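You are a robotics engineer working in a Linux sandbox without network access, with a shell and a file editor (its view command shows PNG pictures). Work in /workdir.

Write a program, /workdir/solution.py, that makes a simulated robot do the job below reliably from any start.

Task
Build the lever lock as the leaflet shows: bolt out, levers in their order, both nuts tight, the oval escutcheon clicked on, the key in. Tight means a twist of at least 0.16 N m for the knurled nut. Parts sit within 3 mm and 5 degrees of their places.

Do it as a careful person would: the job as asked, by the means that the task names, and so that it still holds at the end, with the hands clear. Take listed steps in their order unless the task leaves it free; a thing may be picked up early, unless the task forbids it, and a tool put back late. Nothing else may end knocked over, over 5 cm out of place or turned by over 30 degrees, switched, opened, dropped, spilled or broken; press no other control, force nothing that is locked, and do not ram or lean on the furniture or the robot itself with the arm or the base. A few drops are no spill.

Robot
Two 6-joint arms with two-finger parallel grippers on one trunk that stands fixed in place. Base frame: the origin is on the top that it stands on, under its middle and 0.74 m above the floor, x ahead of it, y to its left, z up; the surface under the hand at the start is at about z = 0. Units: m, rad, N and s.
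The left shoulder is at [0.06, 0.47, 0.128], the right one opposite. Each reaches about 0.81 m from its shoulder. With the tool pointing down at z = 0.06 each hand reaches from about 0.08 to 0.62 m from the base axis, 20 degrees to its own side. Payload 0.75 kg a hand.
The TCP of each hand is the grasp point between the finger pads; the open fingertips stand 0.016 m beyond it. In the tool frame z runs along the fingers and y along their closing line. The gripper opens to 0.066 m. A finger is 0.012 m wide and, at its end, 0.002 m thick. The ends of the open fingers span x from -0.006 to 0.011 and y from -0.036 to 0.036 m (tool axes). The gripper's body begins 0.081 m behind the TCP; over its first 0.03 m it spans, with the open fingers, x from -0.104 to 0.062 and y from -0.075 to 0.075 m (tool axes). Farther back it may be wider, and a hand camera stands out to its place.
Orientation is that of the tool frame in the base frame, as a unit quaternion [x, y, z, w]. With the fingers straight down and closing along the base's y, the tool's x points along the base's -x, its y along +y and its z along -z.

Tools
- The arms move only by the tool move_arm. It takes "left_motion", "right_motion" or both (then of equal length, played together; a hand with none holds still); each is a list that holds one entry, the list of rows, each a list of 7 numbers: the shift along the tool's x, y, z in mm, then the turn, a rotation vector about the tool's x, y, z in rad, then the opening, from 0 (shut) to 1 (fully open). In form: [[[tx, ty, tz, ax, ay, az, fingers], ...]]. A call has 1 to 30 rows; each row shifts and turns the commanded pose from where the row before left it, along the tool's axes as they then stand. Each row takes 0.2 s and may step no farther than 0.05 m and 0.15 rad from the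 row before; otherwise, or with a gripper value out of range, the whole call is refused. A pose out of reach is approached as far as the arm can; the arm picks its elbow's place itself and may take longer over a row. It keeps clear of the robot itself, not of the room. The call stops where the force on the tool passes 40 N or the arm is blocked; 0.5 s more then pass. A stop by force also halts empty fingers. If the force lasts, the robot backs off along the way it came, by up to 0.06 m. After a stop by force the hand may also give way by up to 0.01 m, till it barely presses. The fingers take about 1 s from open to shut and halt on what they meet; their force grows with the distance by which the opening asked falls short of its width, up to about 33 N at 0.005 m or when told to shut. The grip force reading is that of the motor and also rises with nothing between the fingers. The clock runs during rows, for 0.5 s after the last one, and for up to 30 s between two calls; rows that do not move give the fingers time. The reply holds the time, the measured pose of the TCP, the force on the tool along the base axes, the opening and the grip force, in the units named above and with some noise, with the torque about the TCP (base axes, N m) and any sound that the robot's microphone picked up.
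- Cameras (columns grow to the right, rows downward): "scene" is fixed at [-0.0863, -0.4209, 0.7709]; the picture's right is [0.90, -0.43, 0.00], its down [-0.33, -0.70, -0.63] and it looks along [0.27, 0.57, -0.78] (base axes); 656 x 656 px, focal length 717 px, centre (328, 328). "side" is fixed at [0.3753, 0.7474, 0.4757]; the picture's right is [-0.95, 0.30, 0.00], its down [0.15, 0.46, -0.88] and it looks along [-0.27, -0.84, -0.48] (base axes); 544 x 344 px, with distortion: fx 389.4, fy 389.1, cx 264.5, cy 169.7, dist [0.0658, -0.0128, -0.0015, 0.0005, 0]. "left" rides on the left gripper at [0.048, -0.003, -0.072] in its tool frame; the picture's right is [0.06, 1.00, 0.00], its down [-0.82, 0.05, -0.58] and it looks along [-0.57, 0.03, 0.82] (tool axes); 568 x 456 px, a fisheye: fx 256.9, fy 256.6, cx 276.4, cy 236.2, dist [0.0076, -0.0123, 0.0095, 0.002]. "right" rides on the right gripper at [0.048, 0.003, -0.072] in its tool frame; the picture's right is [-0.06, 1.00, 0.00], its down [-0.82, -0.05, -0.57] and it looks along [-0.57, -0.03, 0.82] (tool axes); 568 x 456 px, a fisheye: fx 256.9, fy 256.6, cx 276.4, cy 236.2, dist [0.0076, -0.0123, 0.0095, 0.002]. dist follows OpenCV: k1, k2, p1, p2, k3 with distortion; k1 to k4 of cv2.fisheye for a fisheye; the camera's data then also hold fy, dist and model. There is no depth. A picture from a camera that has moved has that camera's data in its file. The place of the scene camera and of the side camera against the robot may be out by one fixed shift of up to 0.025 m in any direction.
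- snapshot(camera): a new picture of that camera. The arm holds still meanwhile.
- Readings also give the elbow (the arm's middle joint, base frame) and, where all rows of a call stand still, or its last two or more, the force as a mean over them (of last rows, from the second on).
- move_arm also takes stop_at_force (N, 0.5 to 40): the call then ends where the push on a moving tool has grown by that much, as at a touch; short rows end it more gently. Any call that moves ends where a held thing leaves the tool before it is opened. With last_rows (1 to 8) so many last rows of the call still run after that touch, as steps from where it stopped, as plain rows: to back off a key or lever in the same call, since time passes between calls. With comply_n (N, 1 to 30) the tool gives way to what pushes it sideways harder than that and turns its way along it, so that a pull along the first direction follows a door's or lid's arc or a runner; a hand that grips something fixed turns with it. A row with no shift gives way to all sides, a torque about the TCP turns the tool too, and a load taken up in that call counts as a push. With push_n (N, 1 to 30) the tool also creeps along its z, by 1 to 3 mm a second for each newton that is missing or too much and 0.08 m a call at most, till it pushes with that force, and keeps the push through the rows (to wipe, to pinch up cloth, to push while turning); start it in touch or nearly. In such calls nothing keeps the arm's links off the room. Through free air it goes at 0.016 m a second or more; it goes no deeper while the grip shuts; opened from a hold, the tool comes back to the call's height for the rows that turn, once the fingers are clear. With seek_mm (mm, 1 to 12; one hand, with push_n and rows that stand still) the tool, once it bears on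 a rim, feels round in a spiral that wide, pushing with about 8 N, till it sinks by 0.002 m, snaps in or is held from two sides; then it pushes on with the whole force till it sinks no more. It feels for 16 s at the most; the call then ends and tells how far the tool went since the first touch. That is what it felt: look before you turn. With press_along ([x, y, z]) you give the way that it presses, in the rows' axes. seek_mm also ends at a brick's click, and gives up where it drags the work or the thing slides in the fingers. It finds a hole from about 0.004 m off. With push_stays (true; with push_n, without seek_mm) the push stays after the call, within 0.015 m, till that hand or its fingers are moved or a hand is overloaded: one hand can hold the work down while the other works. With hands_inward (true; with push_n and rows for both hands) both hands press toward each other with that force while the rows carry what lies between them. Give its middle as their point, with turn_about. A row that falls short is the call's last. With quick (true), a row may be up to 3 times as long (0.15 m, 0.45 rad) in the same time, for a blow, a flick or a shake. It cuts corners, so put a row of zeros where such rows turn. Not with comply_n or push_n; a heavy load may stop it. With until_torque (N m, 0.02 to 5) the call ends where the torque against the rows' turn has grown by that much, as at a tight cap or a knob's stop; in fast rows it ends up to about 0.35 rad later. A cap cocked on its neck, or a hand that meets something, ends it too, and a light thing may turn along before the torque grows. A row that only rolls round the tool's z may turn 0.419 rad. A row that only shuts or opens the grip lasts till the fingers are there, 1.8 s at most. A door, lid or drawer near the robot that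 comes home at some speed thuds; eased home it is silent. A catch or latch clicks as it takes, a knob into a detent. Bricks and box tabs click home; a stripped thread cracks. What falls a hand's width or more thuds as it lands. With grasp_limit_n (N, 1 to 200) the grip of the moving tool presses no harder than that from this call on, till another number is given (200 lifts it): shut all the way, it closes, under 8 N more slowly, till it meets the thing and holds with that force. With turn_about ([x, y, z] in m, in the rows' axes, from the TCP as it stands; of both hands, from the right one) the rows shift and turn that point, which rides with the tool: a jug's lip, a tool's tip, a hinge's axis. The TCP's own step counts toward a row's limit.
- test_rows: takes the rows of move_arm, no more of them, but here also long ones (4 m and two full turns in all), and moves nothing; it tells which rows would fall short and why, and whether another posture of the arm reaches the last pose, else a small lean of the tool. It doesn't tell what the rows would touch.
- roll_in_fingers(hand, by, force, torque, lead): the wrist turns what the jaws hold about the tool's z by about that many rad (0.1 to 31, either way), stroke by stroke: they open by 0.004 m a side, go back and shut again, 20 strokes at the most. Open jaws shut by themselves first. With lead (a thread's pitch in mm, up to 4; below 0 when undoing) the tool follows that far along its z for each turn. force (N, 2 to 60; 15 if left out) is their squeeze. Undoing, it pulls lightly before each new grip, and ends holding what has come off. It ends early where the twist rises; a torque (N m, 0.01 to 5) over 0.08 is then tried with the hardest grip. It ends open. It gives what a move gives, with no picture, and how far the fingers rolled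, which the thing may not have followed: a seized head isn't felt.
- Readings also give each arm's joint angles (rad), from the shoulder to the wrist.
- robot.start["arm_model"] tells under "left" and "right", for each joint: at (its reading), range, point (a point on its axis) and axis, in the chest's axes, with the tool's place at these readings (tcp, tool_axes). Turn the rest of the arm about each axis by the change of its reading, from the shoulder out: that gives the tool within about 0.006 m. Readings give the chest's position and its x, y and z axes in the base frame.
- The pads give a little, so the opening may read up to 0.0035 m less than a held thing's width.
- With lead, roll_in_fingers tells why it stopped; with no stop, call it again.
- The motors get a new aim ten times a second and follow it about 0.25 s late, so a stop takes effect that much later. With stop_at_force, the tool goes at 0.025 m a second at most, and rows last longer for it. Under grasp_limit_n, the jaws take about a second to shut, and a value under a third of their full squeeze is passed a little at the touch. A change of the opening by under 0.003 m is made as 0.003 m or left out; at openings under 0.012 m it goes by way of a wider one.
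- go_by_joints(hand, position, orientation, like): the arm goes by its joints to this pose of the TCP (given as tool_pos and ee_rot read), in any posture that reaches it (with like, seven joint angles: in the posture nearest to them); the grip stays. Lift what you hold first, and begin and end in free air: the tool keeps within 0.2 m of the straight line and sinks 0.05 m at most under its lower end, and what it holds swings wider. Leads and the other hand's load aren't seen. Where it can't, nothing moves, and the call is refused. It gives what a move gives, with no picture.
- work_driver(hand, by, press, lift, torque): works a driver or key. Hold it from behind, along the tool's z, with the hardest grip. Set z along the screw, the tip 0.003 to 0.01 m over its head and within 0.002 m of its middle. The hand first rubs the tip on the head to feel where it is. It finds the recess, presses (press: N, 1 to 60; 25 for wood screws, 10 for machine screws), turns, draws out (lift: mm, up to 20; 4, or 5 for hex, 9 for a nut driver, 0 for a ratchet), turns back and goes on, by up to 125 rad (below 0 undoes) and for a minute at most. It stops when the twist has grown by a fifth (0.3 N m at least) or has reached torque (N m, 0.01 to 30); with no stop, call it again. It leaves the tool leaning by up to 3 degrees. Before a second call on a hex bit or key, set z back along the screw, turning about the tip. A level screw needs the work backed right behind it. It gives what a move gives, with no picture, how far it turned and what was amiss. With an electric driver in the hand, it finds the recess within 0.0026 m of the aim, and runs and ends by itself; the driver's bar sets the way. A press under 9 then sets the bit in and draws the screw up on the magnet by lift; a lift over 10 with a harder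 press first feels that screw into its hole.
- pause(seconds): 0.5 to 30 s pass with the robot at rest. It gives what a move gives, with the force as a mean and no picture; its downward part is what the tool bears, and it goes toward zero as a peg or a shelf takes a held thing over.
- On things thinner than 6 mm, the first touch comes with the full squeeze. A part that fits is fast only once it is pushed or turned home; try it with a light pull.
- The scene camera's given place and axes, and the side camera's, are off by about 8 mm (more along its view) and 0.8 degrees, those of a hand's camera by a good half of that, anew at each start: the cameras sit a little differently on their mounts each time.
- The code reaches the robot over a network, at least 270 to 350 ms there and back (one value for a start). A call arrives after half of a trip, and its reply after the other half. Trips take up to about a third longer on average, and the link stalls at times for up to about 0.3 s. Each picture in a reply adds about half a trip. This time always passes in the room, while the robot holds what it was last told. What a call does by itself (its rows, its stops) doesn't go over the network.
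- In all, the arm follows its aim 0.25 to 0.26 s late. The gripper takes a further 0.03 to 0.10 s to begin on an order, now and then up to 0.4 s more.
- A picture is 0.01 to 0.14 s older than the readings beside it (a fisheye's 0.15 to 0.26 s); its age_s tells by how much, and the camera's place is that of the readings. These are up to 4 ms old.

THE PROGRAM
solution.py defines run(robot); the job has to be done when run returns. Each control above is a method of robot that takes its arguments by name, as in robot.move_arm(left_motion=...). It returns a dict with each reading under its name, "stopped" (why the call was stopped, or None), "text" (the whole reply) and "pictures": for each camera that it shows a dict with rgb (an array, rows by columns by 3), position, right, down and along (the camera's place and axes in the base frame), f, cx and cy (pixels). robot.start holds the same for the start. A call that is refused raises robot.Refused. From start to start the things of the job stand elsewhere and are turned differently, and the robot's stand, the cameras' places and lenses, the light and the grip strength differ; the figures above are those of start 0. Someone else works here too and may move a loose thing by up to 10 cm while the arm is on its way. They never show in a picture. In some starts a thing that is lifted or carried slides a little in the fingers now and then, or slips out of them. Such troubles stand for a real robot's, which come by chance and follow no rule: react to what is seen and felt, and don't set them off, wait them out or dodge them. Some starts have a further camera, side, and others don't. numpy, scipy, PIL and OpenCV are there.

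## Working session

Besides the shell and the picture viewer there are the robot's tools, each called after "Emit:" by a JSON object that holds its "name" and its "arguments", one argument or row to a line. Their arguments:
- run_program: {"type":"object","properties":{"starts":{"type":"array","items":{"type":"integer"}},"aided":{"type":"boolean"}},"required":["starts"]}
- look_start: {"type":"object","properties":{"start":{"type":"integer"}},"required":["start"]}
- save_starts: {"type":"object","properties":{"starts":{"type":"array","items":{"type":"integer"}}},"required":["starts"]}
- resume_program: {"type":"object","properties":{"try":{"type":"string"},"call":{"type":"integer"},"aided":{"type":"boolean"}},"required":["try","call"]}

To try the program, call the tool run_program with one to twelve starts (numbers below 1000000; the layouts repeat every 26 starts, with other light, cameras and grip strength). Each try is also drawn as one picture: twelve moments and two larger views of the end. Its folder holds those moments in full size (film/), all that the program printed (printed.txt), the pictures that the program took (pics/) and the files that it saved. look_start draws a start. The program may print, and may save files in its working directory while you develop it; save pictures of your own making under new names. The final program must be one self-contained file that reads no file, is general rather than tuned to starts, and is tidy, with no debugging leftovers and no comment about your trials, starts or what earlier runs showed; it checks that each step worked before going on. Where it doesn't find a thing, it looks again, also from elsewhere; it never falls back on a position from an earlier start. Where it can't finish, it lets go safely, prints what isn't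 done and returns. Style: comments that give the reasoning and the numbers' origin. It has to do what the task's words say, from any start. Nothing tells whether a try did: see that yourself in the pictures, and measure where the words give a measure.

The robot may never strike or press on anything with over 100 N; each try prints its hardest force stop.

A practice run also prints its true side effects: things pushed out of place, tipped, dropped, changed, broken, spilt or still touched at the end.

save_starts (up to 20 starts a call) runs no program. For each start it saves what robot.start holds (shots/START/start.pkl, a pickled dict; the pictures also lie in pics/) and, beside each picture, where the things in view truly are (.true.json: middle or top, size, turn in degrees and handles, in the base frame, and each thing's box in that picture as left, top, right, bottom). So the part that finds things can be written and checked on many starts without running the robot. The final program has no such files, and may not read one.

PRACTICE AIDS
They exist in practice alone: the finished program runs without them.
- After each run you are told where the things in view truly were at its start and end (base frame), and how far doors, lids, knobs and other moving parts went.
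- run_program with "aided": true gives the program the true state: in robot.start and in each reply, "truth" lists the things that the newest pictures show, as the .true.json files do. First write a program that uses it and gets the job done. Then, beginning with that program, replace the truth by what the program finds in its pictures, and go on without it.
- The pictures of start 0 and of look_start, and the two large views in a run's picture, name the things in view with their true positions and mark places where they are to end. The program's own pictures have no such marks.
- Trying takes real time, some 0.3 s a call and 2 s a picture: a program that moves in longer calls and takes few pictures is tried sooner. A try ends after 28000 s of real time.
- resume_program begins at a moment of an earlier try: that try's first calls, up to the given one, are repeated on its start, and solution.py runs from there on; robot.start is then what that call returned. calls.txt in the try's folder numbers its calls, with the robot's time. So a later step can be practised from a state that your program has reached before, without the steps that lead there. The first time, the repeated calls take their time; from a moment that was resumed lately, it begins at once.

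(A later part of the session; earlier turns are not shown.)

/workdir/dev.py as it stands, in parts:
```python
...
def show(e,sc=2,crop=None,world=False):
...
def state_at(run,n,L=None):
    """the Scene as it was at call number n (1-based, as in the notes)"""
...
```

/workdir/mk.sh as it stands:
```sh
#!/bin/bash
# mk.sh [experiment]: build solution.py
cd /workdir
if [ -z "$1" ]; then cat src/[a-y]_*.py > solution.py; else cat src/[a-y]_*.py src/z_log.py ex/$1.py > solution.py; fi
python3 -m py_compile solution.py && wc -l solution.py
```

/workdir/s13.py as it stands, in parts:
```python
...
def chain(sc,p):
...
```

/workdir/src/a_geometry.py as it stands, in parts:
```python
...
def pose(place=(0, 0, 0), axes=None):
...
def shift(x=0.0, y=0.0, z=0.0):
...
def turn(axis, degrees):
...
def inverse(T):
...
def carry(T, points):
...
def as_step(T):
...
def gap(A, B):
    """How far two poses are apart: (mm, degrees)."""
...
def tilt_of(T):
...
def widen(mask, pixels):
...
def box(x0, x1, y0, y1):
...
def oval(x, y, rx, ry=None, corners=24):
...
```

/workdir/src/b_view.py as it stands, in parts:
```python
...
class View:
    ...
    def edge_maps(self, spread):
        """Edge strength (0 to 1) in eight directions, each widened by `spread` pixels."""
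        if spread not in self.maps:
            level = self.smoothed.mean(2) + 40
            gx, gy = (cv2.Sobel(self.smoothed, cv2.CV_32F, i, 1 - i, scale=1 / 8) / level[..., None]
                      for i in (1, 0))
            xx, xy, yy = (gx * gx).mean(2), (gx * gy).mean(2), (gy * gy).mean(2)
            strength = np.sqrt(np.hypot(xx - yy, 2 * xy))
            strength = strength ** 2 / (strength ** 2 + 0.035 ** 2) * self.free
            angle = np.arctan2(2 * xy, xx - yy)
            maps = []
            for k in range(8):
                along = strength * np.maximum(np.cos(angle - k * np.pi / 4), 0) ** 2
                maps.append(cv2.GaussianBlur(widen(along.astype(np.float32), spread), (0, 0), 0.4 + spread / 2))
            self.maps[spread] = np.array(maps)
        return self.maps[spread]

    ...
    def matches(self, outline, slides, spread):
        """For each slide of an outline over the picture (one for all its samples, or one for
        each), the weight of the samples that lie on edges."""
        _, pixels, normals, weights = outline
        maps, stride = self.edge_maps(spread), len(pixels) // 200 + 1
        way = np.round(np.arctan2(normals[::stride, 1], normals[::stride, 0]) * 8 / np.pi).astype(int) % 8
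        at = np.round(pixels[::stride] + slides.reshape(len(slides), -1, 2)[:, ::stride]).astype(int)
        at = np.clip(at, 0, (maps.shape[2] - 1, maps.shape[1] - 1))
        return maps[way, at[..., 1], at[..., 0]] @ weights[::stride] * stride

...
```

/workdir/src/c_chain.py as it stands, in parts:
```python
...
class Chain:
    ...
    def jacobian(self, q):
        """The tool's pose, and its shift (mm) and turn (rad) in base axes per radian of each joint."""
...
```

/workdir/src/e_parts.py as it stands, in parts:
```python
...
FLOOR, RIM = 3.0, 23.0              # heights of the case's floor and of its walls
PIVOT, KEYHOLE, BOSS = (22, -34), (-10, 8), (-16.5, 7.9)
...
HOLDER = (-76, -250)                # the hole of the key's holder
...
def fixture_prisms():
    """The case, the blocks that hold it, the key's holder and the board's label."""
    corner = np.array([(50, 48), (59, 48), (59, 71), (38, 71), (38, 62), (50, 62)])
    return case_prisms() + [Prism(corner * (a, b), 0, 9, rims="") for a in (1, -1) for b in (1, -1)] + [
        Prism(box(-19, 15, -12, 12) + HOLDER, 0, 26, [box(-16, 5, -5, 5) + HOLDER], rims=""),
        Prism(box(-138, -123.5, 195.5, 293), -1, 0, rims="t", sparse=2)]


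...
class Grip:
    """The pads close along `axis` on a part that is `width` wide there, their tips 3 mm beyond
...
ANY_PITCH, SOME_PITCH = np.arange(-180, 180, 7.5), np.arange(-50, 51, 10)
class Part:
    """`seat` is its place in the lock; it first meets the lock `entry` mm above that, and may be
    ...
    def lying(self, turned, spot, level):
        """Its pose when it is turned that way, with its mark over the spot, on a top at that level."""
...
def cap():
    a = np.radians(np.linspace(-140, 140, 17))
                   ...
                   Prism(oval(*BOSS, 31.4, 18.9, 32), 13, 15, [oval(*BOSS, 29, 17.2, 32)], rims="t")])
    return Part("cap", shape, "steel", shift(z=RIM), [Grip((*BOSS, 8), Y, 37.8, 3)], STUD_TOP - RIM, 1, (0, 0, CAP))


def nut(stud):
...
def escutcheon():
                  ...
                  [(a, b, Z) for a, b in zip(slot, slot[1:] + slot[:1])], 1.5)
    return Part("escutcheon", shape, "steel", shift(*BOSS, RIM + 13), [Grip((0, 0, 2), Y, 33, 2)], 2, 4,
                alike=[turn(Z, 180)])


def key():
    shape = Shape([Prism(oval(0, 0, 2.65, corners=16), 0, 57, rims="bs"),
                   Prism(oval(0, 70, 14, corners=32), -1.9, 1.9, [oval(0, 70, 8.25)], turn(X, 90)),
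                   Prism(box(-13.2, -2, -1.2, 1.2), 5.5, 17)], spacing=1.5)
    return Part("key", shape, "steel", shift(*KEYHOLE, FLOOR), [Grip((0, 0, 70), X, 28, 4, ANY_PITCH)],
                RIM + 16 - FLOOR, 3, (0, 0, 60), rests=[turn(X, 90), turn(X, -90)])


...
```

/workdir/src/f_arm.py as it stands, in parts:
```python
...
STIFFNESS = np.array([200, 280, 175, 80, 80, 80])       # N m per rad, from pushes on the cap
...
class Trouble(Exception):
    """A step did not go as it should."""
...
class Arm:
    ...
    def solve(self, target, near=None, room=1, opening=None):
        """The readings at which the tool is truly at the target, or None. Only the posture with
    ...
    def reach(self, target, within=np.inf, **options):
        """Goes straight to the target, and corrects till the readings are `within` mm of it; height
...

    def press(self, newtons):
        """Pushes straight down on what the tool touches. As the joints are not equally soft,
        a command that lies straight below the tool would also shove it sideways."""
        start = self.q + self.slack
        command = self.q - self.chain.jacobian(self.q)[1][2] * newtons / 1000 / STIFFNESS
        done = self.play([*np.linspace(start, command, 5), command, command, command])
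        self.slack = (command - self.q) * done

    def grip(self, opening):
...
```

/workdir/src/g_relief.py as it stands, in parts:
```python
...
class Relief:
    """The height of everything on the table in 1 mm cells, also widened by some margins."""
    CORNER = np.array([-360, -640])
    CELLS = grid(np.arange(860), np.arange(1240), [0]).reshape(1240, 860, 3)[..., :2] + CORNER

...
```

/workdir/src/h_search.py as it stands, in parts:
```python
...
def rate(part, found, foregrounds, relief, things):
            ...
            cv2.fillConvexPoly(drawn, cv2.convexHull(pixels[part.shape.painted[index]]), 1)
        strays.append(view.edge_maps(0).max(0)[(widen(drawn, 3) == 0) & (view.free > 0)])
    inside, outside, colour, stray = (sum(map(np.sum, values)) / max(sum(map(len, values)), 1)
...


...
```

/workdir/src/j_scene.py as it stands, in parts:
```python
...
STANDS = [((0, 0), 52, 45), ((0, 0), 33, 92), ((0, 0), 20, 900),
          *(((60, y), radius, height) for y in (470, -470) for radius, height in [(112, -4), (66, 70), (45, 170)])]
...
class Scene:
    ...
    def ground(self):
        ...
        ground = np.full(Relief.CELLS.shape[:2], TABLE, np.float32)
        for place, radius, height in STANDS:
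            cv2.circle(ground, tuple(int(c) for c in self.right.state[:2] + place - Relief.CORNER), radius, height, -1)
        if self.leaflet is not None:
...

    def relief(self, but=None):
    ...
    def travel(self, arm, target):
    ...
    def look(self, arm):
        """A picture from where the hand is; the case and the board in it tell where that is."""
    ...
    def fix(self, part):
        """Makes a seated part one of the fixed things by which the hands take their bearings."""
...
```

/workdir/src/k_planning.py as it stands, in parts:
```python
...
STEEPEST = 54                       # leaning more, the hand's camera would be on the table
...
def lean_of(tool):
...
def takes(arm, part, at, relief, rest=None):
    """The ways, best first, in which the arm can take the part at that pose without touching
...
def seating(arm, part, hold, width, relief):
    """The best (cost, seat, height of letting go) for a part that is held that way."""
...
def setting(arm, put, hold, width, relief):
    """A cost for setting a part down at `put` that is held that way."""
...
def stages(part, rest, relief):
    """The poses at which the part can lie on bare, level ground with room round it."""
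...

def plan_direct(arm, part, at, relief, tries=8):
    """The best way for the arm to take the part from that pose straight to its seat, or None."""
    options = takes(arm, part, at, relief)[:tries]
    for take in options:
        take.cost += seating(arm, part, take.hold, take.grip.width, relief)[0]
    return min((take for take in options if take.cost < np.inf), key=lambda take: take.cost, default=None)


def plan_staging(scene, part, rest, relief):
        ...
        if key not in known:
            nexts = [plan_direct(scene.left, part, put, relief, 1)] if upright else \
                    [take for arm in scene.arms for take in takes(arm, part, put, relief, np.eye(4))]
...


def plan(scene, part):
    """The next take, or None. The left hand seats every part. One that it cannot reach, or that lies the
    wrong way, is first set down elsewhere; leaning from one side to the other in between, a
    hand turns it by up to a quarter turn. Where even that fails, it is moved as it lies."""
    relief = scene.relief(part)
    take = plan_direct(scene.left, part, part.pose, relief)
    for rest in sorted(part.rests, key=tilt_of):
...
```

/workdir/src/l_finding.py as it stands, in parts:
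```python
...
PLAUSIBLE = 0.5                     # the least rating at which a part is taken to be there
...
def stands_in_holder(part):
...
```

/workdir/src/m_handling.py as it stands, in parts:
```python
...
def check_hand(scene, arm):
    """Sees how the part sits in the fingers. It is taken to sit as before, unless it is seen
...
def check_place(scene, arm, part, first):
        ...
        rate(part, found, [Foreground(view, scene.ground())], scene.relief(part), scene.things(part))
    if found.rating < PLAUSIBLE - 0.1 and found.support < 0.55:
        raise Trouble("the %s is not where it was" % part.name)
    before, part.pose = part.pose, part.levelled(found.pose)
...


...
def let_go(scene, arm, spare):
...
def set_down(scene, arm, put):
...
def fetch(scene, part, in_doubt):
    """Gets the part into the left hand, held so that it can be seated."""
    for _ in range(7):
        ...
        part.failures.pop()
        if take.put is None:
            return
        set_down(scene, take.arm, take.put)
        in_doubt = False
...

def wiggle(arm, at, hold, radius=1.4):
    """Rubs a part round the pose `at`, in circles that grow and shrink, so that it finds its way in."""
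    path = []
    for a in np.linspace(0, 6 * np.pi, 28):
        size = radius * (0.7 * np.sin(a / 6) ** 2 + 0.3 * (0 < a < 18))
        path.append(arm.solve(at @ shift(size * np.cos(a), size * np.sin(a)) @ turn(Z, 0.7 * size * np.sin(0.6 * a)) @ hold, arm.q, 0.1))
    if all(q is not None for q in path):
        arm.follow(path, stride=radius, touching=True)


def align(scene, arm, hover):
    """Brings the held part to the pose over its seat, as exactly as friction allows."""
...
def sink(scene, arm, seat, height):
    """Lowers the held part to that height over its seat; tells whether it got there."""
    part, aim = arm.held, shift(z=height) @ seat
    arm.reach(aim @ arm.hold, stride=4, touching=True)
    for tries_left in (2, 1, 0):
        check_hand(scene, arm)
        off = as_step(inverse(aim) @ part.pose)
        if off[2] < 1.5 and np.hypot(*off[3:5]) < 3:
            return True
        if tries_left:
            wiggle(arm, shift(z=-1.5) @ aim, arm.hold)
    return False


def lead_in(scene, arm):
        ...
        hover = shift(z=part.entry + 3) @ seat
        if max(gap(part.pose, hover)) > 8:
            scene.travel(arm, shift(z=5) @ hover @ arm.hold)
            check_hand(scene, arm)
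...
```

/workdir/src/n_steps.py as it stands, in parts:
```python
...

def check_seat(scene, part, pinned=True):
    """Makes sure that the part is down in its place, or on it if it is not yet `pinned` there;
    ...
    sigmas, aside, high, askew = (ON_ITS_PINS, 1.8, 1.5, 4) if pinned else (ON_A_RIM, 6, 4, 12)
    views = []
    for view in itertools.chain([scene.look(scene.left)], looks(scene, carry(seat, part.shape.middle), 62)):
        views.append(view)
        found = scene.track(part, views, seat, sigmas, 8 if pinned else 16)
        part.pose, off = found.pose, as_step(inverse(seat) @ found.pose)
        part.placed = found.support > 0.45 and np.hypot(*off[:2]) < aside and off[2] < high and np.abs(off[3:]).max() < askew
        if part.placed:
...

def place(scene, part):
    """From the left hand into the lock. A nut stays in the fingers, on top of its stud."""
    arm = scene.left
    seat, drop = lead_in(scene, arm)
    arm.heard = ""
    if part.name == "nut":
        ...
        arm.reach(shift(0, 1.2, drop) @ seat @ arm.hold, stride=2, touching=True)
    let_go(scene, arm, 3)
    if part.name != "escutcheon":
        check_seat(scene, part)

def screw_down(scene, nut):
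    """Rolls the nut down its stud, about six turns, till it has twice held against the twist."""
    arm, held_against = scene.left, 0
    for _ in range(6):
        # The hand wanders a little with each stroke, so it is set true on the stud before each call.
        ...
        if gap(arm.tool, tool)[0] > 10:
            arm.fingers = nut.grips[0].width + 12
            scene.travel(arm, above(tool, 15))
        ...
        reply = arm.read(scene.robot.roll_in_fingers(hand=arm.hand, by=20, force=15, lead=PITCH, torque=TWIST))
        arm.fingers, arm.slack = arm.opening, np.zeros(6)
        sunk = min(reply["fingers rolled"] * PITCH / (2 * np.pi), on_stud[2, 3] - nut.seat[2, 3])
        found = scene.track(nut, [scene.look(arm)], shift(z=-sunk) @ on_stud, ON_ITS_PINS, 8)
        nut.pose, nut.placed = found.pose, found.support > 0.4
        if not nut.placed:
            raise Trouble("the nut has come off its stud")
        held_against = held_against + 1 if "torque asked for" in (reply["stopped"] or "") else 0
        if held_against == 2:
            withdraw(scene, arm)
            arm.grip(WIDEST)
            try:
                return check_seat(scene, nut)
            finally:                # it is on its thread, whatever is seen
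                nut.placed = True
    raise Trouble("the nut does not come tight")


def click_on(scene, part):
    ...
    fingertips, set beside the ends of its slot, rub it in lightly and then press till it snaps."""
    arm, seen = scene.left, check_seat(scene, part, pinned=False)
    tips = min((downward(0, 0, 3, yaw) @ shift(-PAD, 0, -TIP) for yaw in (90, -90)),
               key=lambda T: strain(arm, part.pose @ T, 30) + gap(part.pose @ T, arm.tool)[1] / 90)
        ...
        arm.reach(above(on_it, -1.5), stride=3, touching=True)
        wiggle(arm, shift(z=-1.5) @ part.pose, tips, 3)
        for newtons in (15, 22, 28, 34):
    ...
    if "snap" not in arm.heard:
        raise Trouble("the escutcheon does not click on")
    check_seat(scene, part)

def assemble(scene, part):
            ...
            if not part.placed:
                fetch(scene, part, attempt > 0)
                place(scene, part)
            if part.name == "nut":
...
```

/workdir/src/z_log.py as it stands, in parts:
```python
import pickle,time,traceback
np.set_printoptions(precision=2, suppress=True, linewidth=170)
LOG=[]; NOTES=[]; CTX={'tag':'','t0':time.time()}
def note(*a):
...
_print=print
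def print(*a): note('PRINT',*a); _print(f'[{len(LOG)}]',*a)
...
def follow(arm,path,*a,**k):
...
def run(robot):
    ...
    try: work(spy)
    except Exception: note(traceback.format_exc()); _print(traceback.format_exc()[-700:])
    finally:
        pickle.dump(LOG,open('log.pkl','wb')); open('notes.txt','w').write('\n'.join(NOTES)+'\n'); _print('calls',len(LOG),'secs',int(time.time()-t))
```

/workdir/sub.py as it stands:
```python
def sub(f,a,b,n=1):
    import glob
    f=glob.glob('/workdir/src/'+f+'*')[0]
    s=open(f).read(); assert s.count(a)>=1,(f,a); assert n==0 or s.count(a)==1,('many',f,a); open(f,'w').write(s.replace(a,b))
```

```bash
cd /workdir && cp -r src old/src_ctx_1330 && cat > t.py <<'E'
from sub import sub
# memory
sub('b_','''"""Edge strength (0 to 1) in eight directions, each widened by `spread` pixels."""''','''"""Edge strength (0 to 255) in eight directions, each widened by `spread` pixels."""''')
sub('b_','self.maps[spread] = np.array(maps)','self.maps[spread] = (255 * np.array(maps) + 0.5).astype(np.uint8)')
sub('b_','@ weights[::stride] * stride','@ weights[::stride] * stride / 255')
sub('h_','[(widen(drawn, 3) == 0) & (view.free > 0)])','[(widen(drawn, 3) == 0) & (view.free > 0)] / 255)')
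sub('g_','.reshape(1240, 860, 3)[..., :2] + CORNER','.reshape(1240, 860, 3)[..., :2].astype(np.int16) + CORNER.astype(np.int16)')
# the base
sub('j_','''        for place, radius, height in STANDS:
            cv2.circle(ground, tuple(int(c) for c in self.right.state[:2] + place - Relief.CORNER), radius, height, -1)''',
'''        base = np.average([arm.state[:2] for arm in self.arms], 0, [1 / np.diag(arm.cov)[:2] ** 2 for arm in self.arms])
        for place, radius, height in STANDS:
            cv2.circle(ground, tuple(int(c) for c in base + place - Relief.CORNER), radius, height, -1)''')
sub('e_','''shift(*BOSS, RIM + 13), [Grip((0, 0, 2), Y, 33, 2)], 2, 4,
                alike=[turn(Z, 180)])''','''shift(*BOSS, RIM + 13),
                [Grip((0, 0, 2), Y, 33, 2), Grip((0, 0, 2), X, 56.4, 2, cost=4)], 2, 4, alike=[turn(Z, 180)])''')
# push
sub('f_','''    def press(self, newtons):
        """Pushes straight down on what the tool touches. As the joints are not equally soft,
        a command that lies straight below the tool would also shove it sideways."""
        start = self.q + self.slack
        command = self.q - self.chain.jacobian(self.q)[1][2] * newtons / 1000 / STIFFNESS
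''','''    def push(self, newtons):
        """How far the joints' commands have to be ahead for the tool to push straight down. As the
        joints are not equally soft, a command straight below it would also shove it sideways."""
        return -self.chain.jacobian(self.q)[1][2] * newtons / 1000 / STIFFNESS

    def press(self, newtons):
        start, command = self.q + self.slack, self.q + self.push(newtons)
''')
sub('m_','''def wiggle(arm, at, hold, radius=1.4):
    """Rubs a part round the pose `at`, in circles that grow and shrink, so that it finds its way in."""
    path = []
    for a in np.linspace(0, 6 * np.pi, 28):
        size = radius * (0.7 * np.sin(a / 6) ** 2 + 0.3 * (0 < a < 18))
        path.append(arm.solve(at @ shift(size * np.cos(a), size * np.sin(a)) @ turn(Z, 0.7 * size * np.sin(0.6 * a)) @ hold, arm.q, 0.1))
    if all(q is not None for q in path):
        arm.follow(path, stride=radius, touching=True)
''','''def wiggle(arm, seat, hold, radius):
    """Rubs a part over its seat, at the height at which it is held up and with a light push, in
    circles that grow and shrink, so that it finds its way in."""
    level, path = shift(z=(arm.tool - seat @ hold)[2, 3]) @ seat, []
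    for a in np.linspace(0, 10 * np.pi, 51):
        size = radius * np.sin(a / 10)
        at = level @ shift(size * np.cos(a), size * np.sin(a)) @ turn(Z, 0.7 * size * np.sin(0.6 * a))
        path.append(arm.solve(at @ hold, arm.q, 0.1))
    if all(q is not None for q in path):
        arm.follow(np.array(path) + arm.push(4), stride=radius, touching=True)
''')
sub('m_','''    arm.reach(aim @ arm.hold, stride=4, touching=True)
    for tries_left in (2, 1, 0):
        check_hand(scene, arm)
        off = as_step(inverse(aim) @ part.pose)
        if off[2] < 1.5 and np.hypot(*off[3:5]) < 3:
            return True
        if tries_left:
            wiggle(arm, shift(z=-1.5) @ aim, arm.hold)
    return False
''','''    for radius in (0, 1.4, 2.4):
        if radius:
            wiggle(arm, seat, arm.hold, radius)
        arm.reach(aim @ arm.hold, stride=4, touching=True)
        check_hand(scene, arm)
        off = as_step(inverse(aim) @ part.pose)
        if off[2] < 1.5 and np.hypot(*off[3:5]) < 3:
            return True
    return False
''')
sub('m_','''        if max(gap(part.pose, hover)) > 8:
''','''        if part.name == "cap":      # it will hide the case, so the hand takes its bearings beside it
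            scene.travel(arm, shift(0, -50, 5) @ hover @ arm.hold)
            scene.look(arm)
        if max(gap(part.pose, hover)) > 8:
''')
sub('n_','wiggle(arm, shift(z=-1.5) @ part.pose, tips, 3)','wiggle(arm, part.pose, tips, 3)')
# key
sub('e_','''[oval(0, 70, 8.25)], turn(X, 90)),''','''[oval(0, 70, 7.7)], turn(X, 90)),''')
sub('e_','''    return Part("key", shape, "steel", shift(*KEYHOLE, FLOOR), [Grip((0, 0, 70), X, 28, 4, ANY_PITCH)],
                RIM + 16 - FLOOR, 3, (0, 0, 60), rests=[turn(X, 90), turn(X, -90)])''',
'''    grip = Grip((0, 0, 70), X, 28, 5, ANY_PITCH)
    # From straight above, the hand's camera would see the ring alone and not where the tip is.
    grip.holds = [hold for hold in grip.holds if abs(carry(hold, (48, 0, -72))[1]) > 40]
    return Part("key", shape, "steel", shift(*KEYHOLE, FLOOR), [grip], RIM + 16 - FLOOR, 3, (0, 0, 60),
                rests=[turn(X, 90), turn(X, -90)])''')
sub('e_','[box(-16, 5, -5, 5) + HOLDER]','[box(-14.5, 3.2, -3.2, 3.2) + HOLDER]')
sub('e_','[Grip((*BOSS, 8), Y, 37.8, 3)]','[Grip((*BOSS, 8), Y, 40, 3)]')
sub('m_','''    if found.rating < PLAUSIBLE - 0.1 and found.support < 0.55:
''','''    # The upright key mirrors what is round it, so that few of its edges show.
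    if found.rating < PLAUSIBLE - 0.1 and found.support < (0.25 if stands_in_holder(part) else 0.55):
''')
sub('m_','''    """Gets the part into the left hand, held so that it can be seated."""''','''    """Gets the part into a hand, held so that it can be seated; gives that arm."""''')
sub('m_','''        if take.put is None:
            return
''','''        if take.put is None:
            return take.arm
''')
sub('k_','''def plan_direct(arm, part, at, relief, tries=8):
    """The best way for the arm to take the part from that pose straight to its seat, or None."""
    options = takes(arm, part, at, relief)[:tries]
    for take in options:
        take.cost += seating(arm, part, take.hold, take.grip.width, relief)[0]
''','''def plan_direct(scene, part, at, relief, tries=8):
    """The best way to take the part from that pose straight to its seat, or None. The case is
    on the left arm's side; but the key's holder may be so far off that the right arm does better."""
    arms = scene.arms if part.name == "key" else [scene.left]
    options = [take for arm in arms for take in takes(arm, part, at, relief)[:tries]]
    for take in options:
        take.cost += seating(take.arm, part, take.hold, take.grip.width, relief)[0]
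''')
sub('k_','plan_direct(scene.left, part, put, relief, 1)','plan_direct(scene, part, put, relief, 1)')
sub('k_','plan_direct(scene.left, part, part.pose, relief)','plan_direct(scene, part, part.pose, relief)')
sub('k_','''    """The next take, or None. The left hand seats every part. One that it cannot reach, or that lies the
    wrong way, is first set down elsewhere; leaning from one side to the other in between, a
    hand turns it by up to a quarter turn. Where even that fails, it is moved as it lies."""''',
'''    """The next take, or None. A part that cannot go straight to its seat, as it lies too far off
    or the wrong way, is first set down elsewhere; leaning from one side to the other in between,
    a hand turns it by up to a quarter turn. Where even that fails, it is moved as it lies."""''')
sub('n_','def check_seat(scene, part, pinned=True):','def check_seat(scene, arm, part, pinned=True):')
sub('n_','[scene.look(scene.left)]','[scene.look(arm)]')
sub('n_','''        part.pose, off = found.pose, as_step(inverse(seat) @ found.pose)
''','''        part.pose, off = found.pose, as_step(inverse(seat @ middle) @ found.pose @ middle)
''')
sub('n_','''    views = []
    for view in itertools.chain''','''    views, middle = [], pose(part.shape.middle)
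    for view in itertools.chain''')
sub('n_','''def place(scene, part):
    """From the left hand into the lock. A nut stays in the fingers, on top of its stud."""
    arm = scene.left
''','''def place(scene, arm, part):
    """From the hand into the lock. A nut stays in the fingers, on top of its stud."""
''')
sub('n_','''    let_go(scene, arm, 3)
    if part.name != "escutcheon":
        check_seat(scene, part)''','''    let_go(scene, arm, 12 if part.name in ("cap", "key") else 3)       # there is little room in the case
    if part.name != "escutcheon":
        check_seat(scene, arm, part)''')
sub('n_','return check_seat(scene, nut)','return check_seat(scene, arm, nut)')
sub('n_','''    arm, seen = scene.left, check_seat(scene, part, pinned=False)
''','''    arm = scene.left
    seen = check_seat(scene, arm, part, pinned=False)
''')
sub('n_','''        raise Trouble("the escutcheon does not click on")
    check_seat(scene, part)''','''        raise Trouble("the escutcheon does not click on")
    check_seat(scene, arm, part)''')
sub('n_','''                fetch(scene, part, attempt > 0)
                place(scene, part)''','''                place(scene, fetch(scene, part, attempt > 0), part)''')
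# nuts
sub('n_','''    """Rolls the nut down its stud, about six turns, till it has twice held against the twist."""
    arm, held_against = scene.left, 0
''','''    """Rolls the nut down its stud, about six turns, till it holds against the twist and a further
    try gets no farther than the pads slip."""
    arm, width, has_held = scene.left, nut.grips[0].width, False
''')
sub('n_','arm.fingers = nut.grips[0].width + 12','arm.fingers = width + 12')
sub('n_','''        arm.fingers, arm.slack = arm.opening, np.zeros(6)
''','''        arm.fingers, arm.slack = arm.opening, np.zeros(6)
        if arm.opening < width + 4:     # a tight nut can lever the fingers off, so that they shut
            arm.grip(width + 12)
''')
sub('n_','''        held_against = held_against + 1 if "torque asked for" in (reply["stopped"] or "") else 0
        if held_against == 2:
''','''        if has_held and reply["fingers rolled"] < 4:
''')
sub('n_','''                nut.placed = True
    raise Trouble("the nut does not come tight")''','''                nut.placed = True
        has_held = "torque asked for" in (reply["stopped"] or "")
    raise Trouble("the nut does not come tight")''')
sub('z_',"""    except Exception: note(traceback.format_exc()); _print(traceback.format_exc()[-700:])""","""    except Exception as e: note(traceback.format_exc()); _print('budget' if str(e)=='budget' else traceback.format_exc()[-700:])""")
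sub('z_',"""_print('calls',len(LOG),'secs',int(time.time()-t))""","""_print('calls',len(LOG),'secs',int(time.time()-t),'MB',resource.getrusage(0).ru_maxrss//1024)""")
sub('z_','import pickle,time,traceback','import pickle,time,traceback,resource')
E
python3 t.py && ./mk.sh full && cat s17.py s13.py | head -70
```

```text
2137 solution.py
from s13 import *
for run in sys.argv[1:]:
    sc,V,TR=offline(run); sc.leaflet,P=pickle.load(open('v/%s.pkl'%run,'rb'))
    for p,T in zip(sc.parts,P): p.pose=T
    for p in sc.parts:
        if p.pose is None: print(run,p.name,'NONE'); continue
        print(run,p.name,chain(sc,p),flush=True); p.pose=p.seat
        if p.name=='cap': sc.fix(p)
from dev import *
import time,sys
def chain(sc,p):
    out=''
    for k in range(5):
        t0=time.time()
        t=plan(sc,p)
        if t is None: return out+' FAIL'
        out+=f' [{t.arm.hand[0]} w{t.grip.width} c{t.cost:.1f} lean{lean_of(p.pose@t.alike@t.hold):.0f}'
        if t.put is None: return out+f' seat {time.time()-t0:.0f}s]'
        out+=f'->{lean_of(t.put@t.hold):.0f} at {carry(t.put,p.shape.middle)[:2].round()} t{tilt_of(t.put):.0f} {time.time()-t0:.0f}s]'; p.pose=t.put
    return out+' LOOP'
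if __name__=='__main__':
    sc=state_at('016_start2',21); print(chain(sc,sc.parts[0]))
```

```bash
cd /workdir && cat > t.py <<'E'
from s13 import *
for run,n in (('020_start10',109),('020_start6',150),('020_start12',181),('020_start5',150)):
    sc=state_at(run,n); sc.parts[9].pose=sc.parts[9].seat; sc.fix(sc.parts[9])
    for i in (10,11,12): sc.parts[i].pose=sc.parts[i].seat
    p=sc.parts[13]; p.pose=shift(*HOLDER)
    rel=sc.relief(p)
    for a in sc.arms:
        for t in takes(a,p,p.pose,rel)[:8]:
            s=seating(a,p,t.hold,28,rel)
            print(run,a.hand,f'{t.cost:.1f} {s[0]:.1f} lean {lean_of(t.hold):.0f} cam',carry(t.hold,(48,0,-72)), None if s[0]==np.inf else a.solve(s[1]@t.hold))
    print(chain(sc,p))
    for spot,yaw in (((0,-120),0),((0,-120),90),((60,60),200),((-90,-20),30)):
        p.pose=p.lying(turn(Z,yaw)@p.rests[1],spot,0)
        if spot==(60,60): p.pose=p.lying(turn(Z,yaw)@p.rests[1],(90,-30),0)
        if run in('020_start10','020_start12'): print('  lying',chain(sc,p))
E
python3 t.py
```

```text
020_start10 left 1.5 11.2 lean 30 cam [  0.    81.34 121.19] [ 1.08 -0.01  2.14  0.46  0.59 -0.79]
020_start10 left 1.8 11.4 lean 38 cam [  0.    87.33 110.13] [ 1.05 -0.04  2.23  0.75  0.47 -1.09]
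020_start10 left 2.6 11.8 lean 45 cam [ 0.   91.82 98.39] [ 1.01 -0.05  2.33  1.2   0.42 -1.55]
020_start10 left 3.2 11.3 lean 22 cam [  0.    73.96 131.37] [ 1.12  0.04  2.03  0.28  0.74 -0.61]
020_start10 left 4.9 11.2 lean 53 cam [ 0.   94.74 86.16] [ 0.97 -0.04  2.41  1.68  0.46 -2.06]
020_start10 left 5.1 13.2 lean 52 cam [ -0.    40.13 157.33] [ 0.96 -0.03  2.42  1.72  0.47  1.03]
020_start10 right 0.5 inf lean 0 cam [ -0.   -44.85 155.  ] None
020_start10 right 0.8 12.5 lean 8 cam [ -0.   -55.56 148.42] [ 1.3   0.79  0.79  0.02  1.43 -0.21]
020_start10 right 1.0 11.5 lean 15 cam [ -0.   -65.32 140.5 ] [ 1.28  0.67  1.04  0.06  1.18 -0.24]
020_start10 right 1.2 11.4 lean 22 cam [ -0.   -73.96 131.37] [ 1.27  0.57  1.23  0.11  0.96 -0.28]
020_start10 right 1.5 11.3 lean 30 cam [ -0.   -81.34 121.19] [ 1.26  0.5   1.4   0.19  0.75 -0.36]
020_start10 right 2.1 inf lean 0 cam [  0.    44.85 155.  ] None
020_start10 right 2.2 inf lean 52 cam [ -0.    40.13 157.33] None
020_start10 right 2.7 inf lean 8 cam [  0.    55.56 148.42] None
 [r w28 c12.5 lean15 seat 0s]
  lying  [r w28 c4.8 lean45->45 at [  -5. -105.] t0 20s] [l w28 c11.7 lean0 seat 0s]
  lying  [r w28 c2.9 lean37->53 at [  -5. -105.] t0 28s] [l w28 c11.7 lean0 seat 0s]
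  lying  [r w28 c1.7 lean15->15 at [  -1. -166.] t90 5s] [r w28 c2.9 lean37->52 at [  -5. -105.] t0 30s] [l w28 c11.7 lean0 seat 0s]
  lying  [l w28 c1.7 lean15->15 at [ -23. -105.] t90 6s] [l w28 c2.9 lean38->52 at [  -5. -105.] t0 21s] [l w28 c11.7 lean0 seat 0s]
020_start6 left 1.5 11.0 lean 30 cam [  0.    81.34 121.19] [ 1.1  -0.03  2.15  0.45  0.54 -0.74]
020_start6 left 1.8 11.7 lean 38 cam [  0.    87.33 110.13] [ 1.06 -0.06  2.25  0.74  0.42 -1.04]
020_start6 left 3.1 11.1 lean 22 cam [  0.    73.96 131.37] [ 1.14  0.02  2.05  0.28  0.69 -0.56]
020_start6 left 3.1 12.2 lean 45 cam [ 0.   91.82 98.39] [ 1.03 -0.07  2.35  1.2   0.36 -1.51]
020_start6 left 5.4 11.6 lean 53 cam [ 0.   94.74 86.16] [ 0.99 -0.07  2.43  1.7   0.4  -2.03]
020_start6 left 5.6 13.7 lean 52 cam [ -0.    40.13 157.33] [ 0.98 -0.06  2.45  1.74  0.41  1.06]
020_start6 right 0.5 inf lean 0 cam [ -0.   -44.85 155.  ] None
020_start6 right 0.8 12.0 lean 8 cam [ -0.   -55.56 148.42] [ 1.29  0.76  0.83  0.1   1.43 -0.23]
020_start6 right 1.0 11.5 lean 15 cam [ -0.   -65.32 140.5 ] [ 1.27  0.64  1.07  0.14  1.19 -0.27]
020_start6 right 1.2 11.4 lean 22 cam [ -0.   -73.96 131.37] [ 1.26  0.55  1.26  0.2   0.97 -0.32]
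020_start6 right 1.5 11.3 lean 30 cam [ -0.   -81.34 121.19] [ 1.24  0.48  1.42  0.29  0.76 -0.4 ]
020_start6 right 1.6 inf lean 0 cam [  0.    44.85 155.  ] None
020_start6 right 2.2 inf lean 8 cam [  0.    55.56 148.42] None
020_start6 right 2.2 inf lean 52 cam [ -0.    40.13 157.33] None
 [r w28 c12.5 lean15 seat 0s]
020_start12 left 1.0 10.7 lean 15 cam [  0.    65.32 140.5 ] [ 1.    0.02  2.02  0.18  0.84 -0.71]
020_start12 left 1.2 10.7 lean 22 cam [  0.    73.96 131.37] [ 0.95 -0.03  2.11  0.33  0.71 -0.86]
020_start12 left 1.5 10.6 lean 30 cam [  0.    81.34 121.19] [ 0.9  -0.07  2.21  0.54  0.6  -1.08]
020_start12 left 1.8 10.4 lean 38 cam [  0.    87.33 110.13] [ 0.85 -0.09  2.29  0.83  0.53 -1.38]
020_start12 left 3.7 10.3 lean 45 cam [ 0.   91.82 98.39] [ 0.79 -0.1   2.37  1.17  0.52 -1.75]
020_start12 left 5.3 10.1 lean 53 cam [ 0.   94.74 86.16] [ 0.74 -0.08  2.45  1.5   0.58 -2.1 ]
020_start12 left 5.4 12.6 lean 52 cam [ -0.    40.13 157.33] [ 0.73 -0.07  2.46  1.52  0.59  0.99]
020_start12 right 0.5 inf lean 0 cam [ -0.   -44.85 155.  ] None
020_start12 right 0.8 inf lean 8 cam [ -0.   -55.56 148.42] None
020_start12 right 1.0 inf lean 15 cam [ -0.   -65.32 140.5 ] None
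020_start12 right 1.1 inf lean 0 cam [  0.    44.85 155.  ] None
020_start12 right 1.2 12.4 lean 22 cam [ -0.   -73.96 131.37] [ 1.22  0.82  0.77  0.17  1.16 -0.31]
020_start12 right 1.5 11.0 lean 30 cam [ -0.   -81.34 121.19] [ 1.2   0.71  1.02  0.26  0.91 -0.39]
020_start12 right 1.7 inf lean 8 cam [  0.    55.56 148.42] None
020_start12 right 2.3 inf lean 15 cam [  0.    65.32 140.5 ] None
 [l w28 c11.7 lean15 seat 0s]
  lying  [r w28 c4.0 lean38->52 at [  -5. -105.] t0 12s] [l w28 c11.2 lean0 seat 0s]
  lying  [l w28 c2.9 lean37->53 at [  -5. -105.] t0 21s] [l w28 c11.2 lean0 seat 0s]
  lying  [l w28 c1.7 lean15->15 at [ -26. -141.] t90 3s] [r w28 c2.9 lean37->52 at [  -5. -105.] t0 15s] [l w28 c11.2 lean0 seat 0s]
  lying  [l w28 c1.7 lean15->15 at [ -23. -105.] t90 5s] [l w28 c2.9 lean38->52 at [  -5. -105.] t0 21s] [l w28 c11.2 lean0 seat 0s]
020_start5 left 1.2 10.6 lean 22 cam [  0.    73.96 131.37] [ 0.95 -0.01  2.09  0.31  0.74 -0.85]
020_start5 left 1.5 10.5 lean 30 cam [  0.    81.34 121.19] [ 0.9  -0.04  2.18  0.52  0.64 -1.07]
020_start5 left 1.5 10.6 lean 15 cam [  0.    65.32 140.5 ] [ 1.    0.05  2.    0.16  0.87 -0.69]
020_start5 left 1.8 10.4 lean 38 cam [  0.    87.33 110.13] [ 0.85 -0.07  2.27  0.81  0.57 -1.37]
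020_start5 left 3.3 10.3 lean 45 cam [ 0.   91.82 98.39] [ 0.79 -0.07  2.35  1.15  0.56 -1.74]
020_start5 left 4.9 10.1 lean 53 cam [ 0.   94.74 86.16] [ 0.74 -0.05  2.42  1.48  0.62 -2.09]
020_start5 left 5.0 12.3 lean 52 cam [ -0.    40.13 157.33] [ 0.73 -0.04  2.44  1.5   0.62  1.01]
020_start5 right 0.5 inf lean 0 cam [ -0.   -44.85 155.  ] None
020_start5 right 0.5 inf lean 0 cam [  0.    44.85 155.  ] None
020_start5 right 0.8 inf lean 8 cam [  0.    55.56 148.42] None
020_start5 right 0.8 inf lean 8 cam [ -0.   -55.56 148.42] None
020_start5 right 1.0 inf lean 15 cam [ -0.   -65.32 140.5 ] None
020_start5 right 1.0 inf lean 15 cam [  0.    65.32 140.5 ] None
020_start5 right 1.2 12.9 lean 22 cam [ -0.   -73.96 131.37] [ 1.22  0.86  0.71  0.13  1.24 -0.42]
020_start5 right 1.4 inf lean 22 cam [  0.    73.96 131.37] None
 [l w28 c11.8 lean22 seat 0s]
```

```bash
cd /workdir && cat > t2.py <<'E'
from sub import sub
sub('k_','''        for hold in (hold for hold in grip.holds if rest is None or lean_of(rest @ hold) < STEEPEST):''','''        for hold in (hold for hold in grip.holds if lean_of(hold if rest is None else rest @ hold) < STEEPEST):''')
sub('k_','''    upright = tilt_of(rest) < 45
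    firsts =''','''    ready = tilt_of(rest) < 45 or part.name == "key"       # from there it is to go straight to its seat
    firsts =''')
sub('k_','put[:3, 3] if upright and len','put[:3, 3] if ready and len')
sub('k_','relief, 1)] if upright else','relief, 1)] if ready else')
sub('k_','''    for rest in sorted(part.rests, key=tilt_of):
''','''    for rest in sorted(part.rests, key=tilt_of)[part.name == "key":]:      # the key cannot stand on its tip
''')
sub('m_','''        relief = scene.relief(part)
        puts = [shift(*HOLDER)] if part.name == "key" else [put for rest in part.rests for put in stages(part, rest, relief)]
        set_down(scene, arm, min(puts, key=lambda put: setting(arm, put, arm.hold, arm.width, relief) + gap(put, part.pose)[1] / 30))
''','''        if part.name == "key":      # it goes back into its holder
            scene.travel(arm, shift(*HOLDER, 36) @ arm.hold)
            align(scene, arm, shift(*HOLDER, 30))
            sink(scene, arm, shift(*HOLDER), 2)
            let_go(scene, arm, 12)
        else:
            relief = scene.relief(part)
            set_down(scene, arm, min((put for rest in part.rests for put in stages(part, rest, relief)), key=lambda put:
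                                     setting(arm, put, arm.hold, arm.width, relief) + gap(put, part.pose)[1] / 30))
''')
E
python3 t2.py; sed -i 's/^    for a in sc.arms:$/    for a in []:/' t.py; python3 t.py
```

```text
 [r w28 c12.5 lean15 seat 0s]
  lying  [l w28 c0.8 lean0->0 at [ -26. -159.] t90 6s] [l w28 c14.2 lean37 seat 0s]
  lying  [l w28 c15.8 lean37 seat 0s]
  lying  [l w28 c1.7 lean15->15 at [ -26. -159.] t90 5s] [l w28 c14.2 lean37 seat 0s]
  lying  [l w28 c1.7 lean15->15 at [ -26. -159.] t90 5s] [l w28 c14.2 lean37 seat 0s]
 [r w28 c12.5 lean15 seat 0s]
 [l w28 c11.7 lean15 seat 0s]
  lying  [l w28 c0.8 lean0->0 at [ -26. -159.] t90 5s] [l w28 c13.1 lean37 seat 0s]
  lying  [l w28 c13.1 lean37 seat 0s]
  lying  [l w28 c1.7 lean15->15 at [   6. -159.] t90 5s] [l w28 c13.1 lean38 seat 0s]
  lying  [l w28 c1.7 lean15->15 at [   6. -159.] t90 5s] [l w28 c13.1 lean38 seat 0s]
 [l w28 c11.8 lean22 seat 0s]
```

```bash
cd /workdir && ./mk.sh full && du -sh runs && df -h /workdir | tail -1
```

```text
2143 solution.py
3.3G	runs
/dev/vda        252G  5.2G   76G   7% /
```

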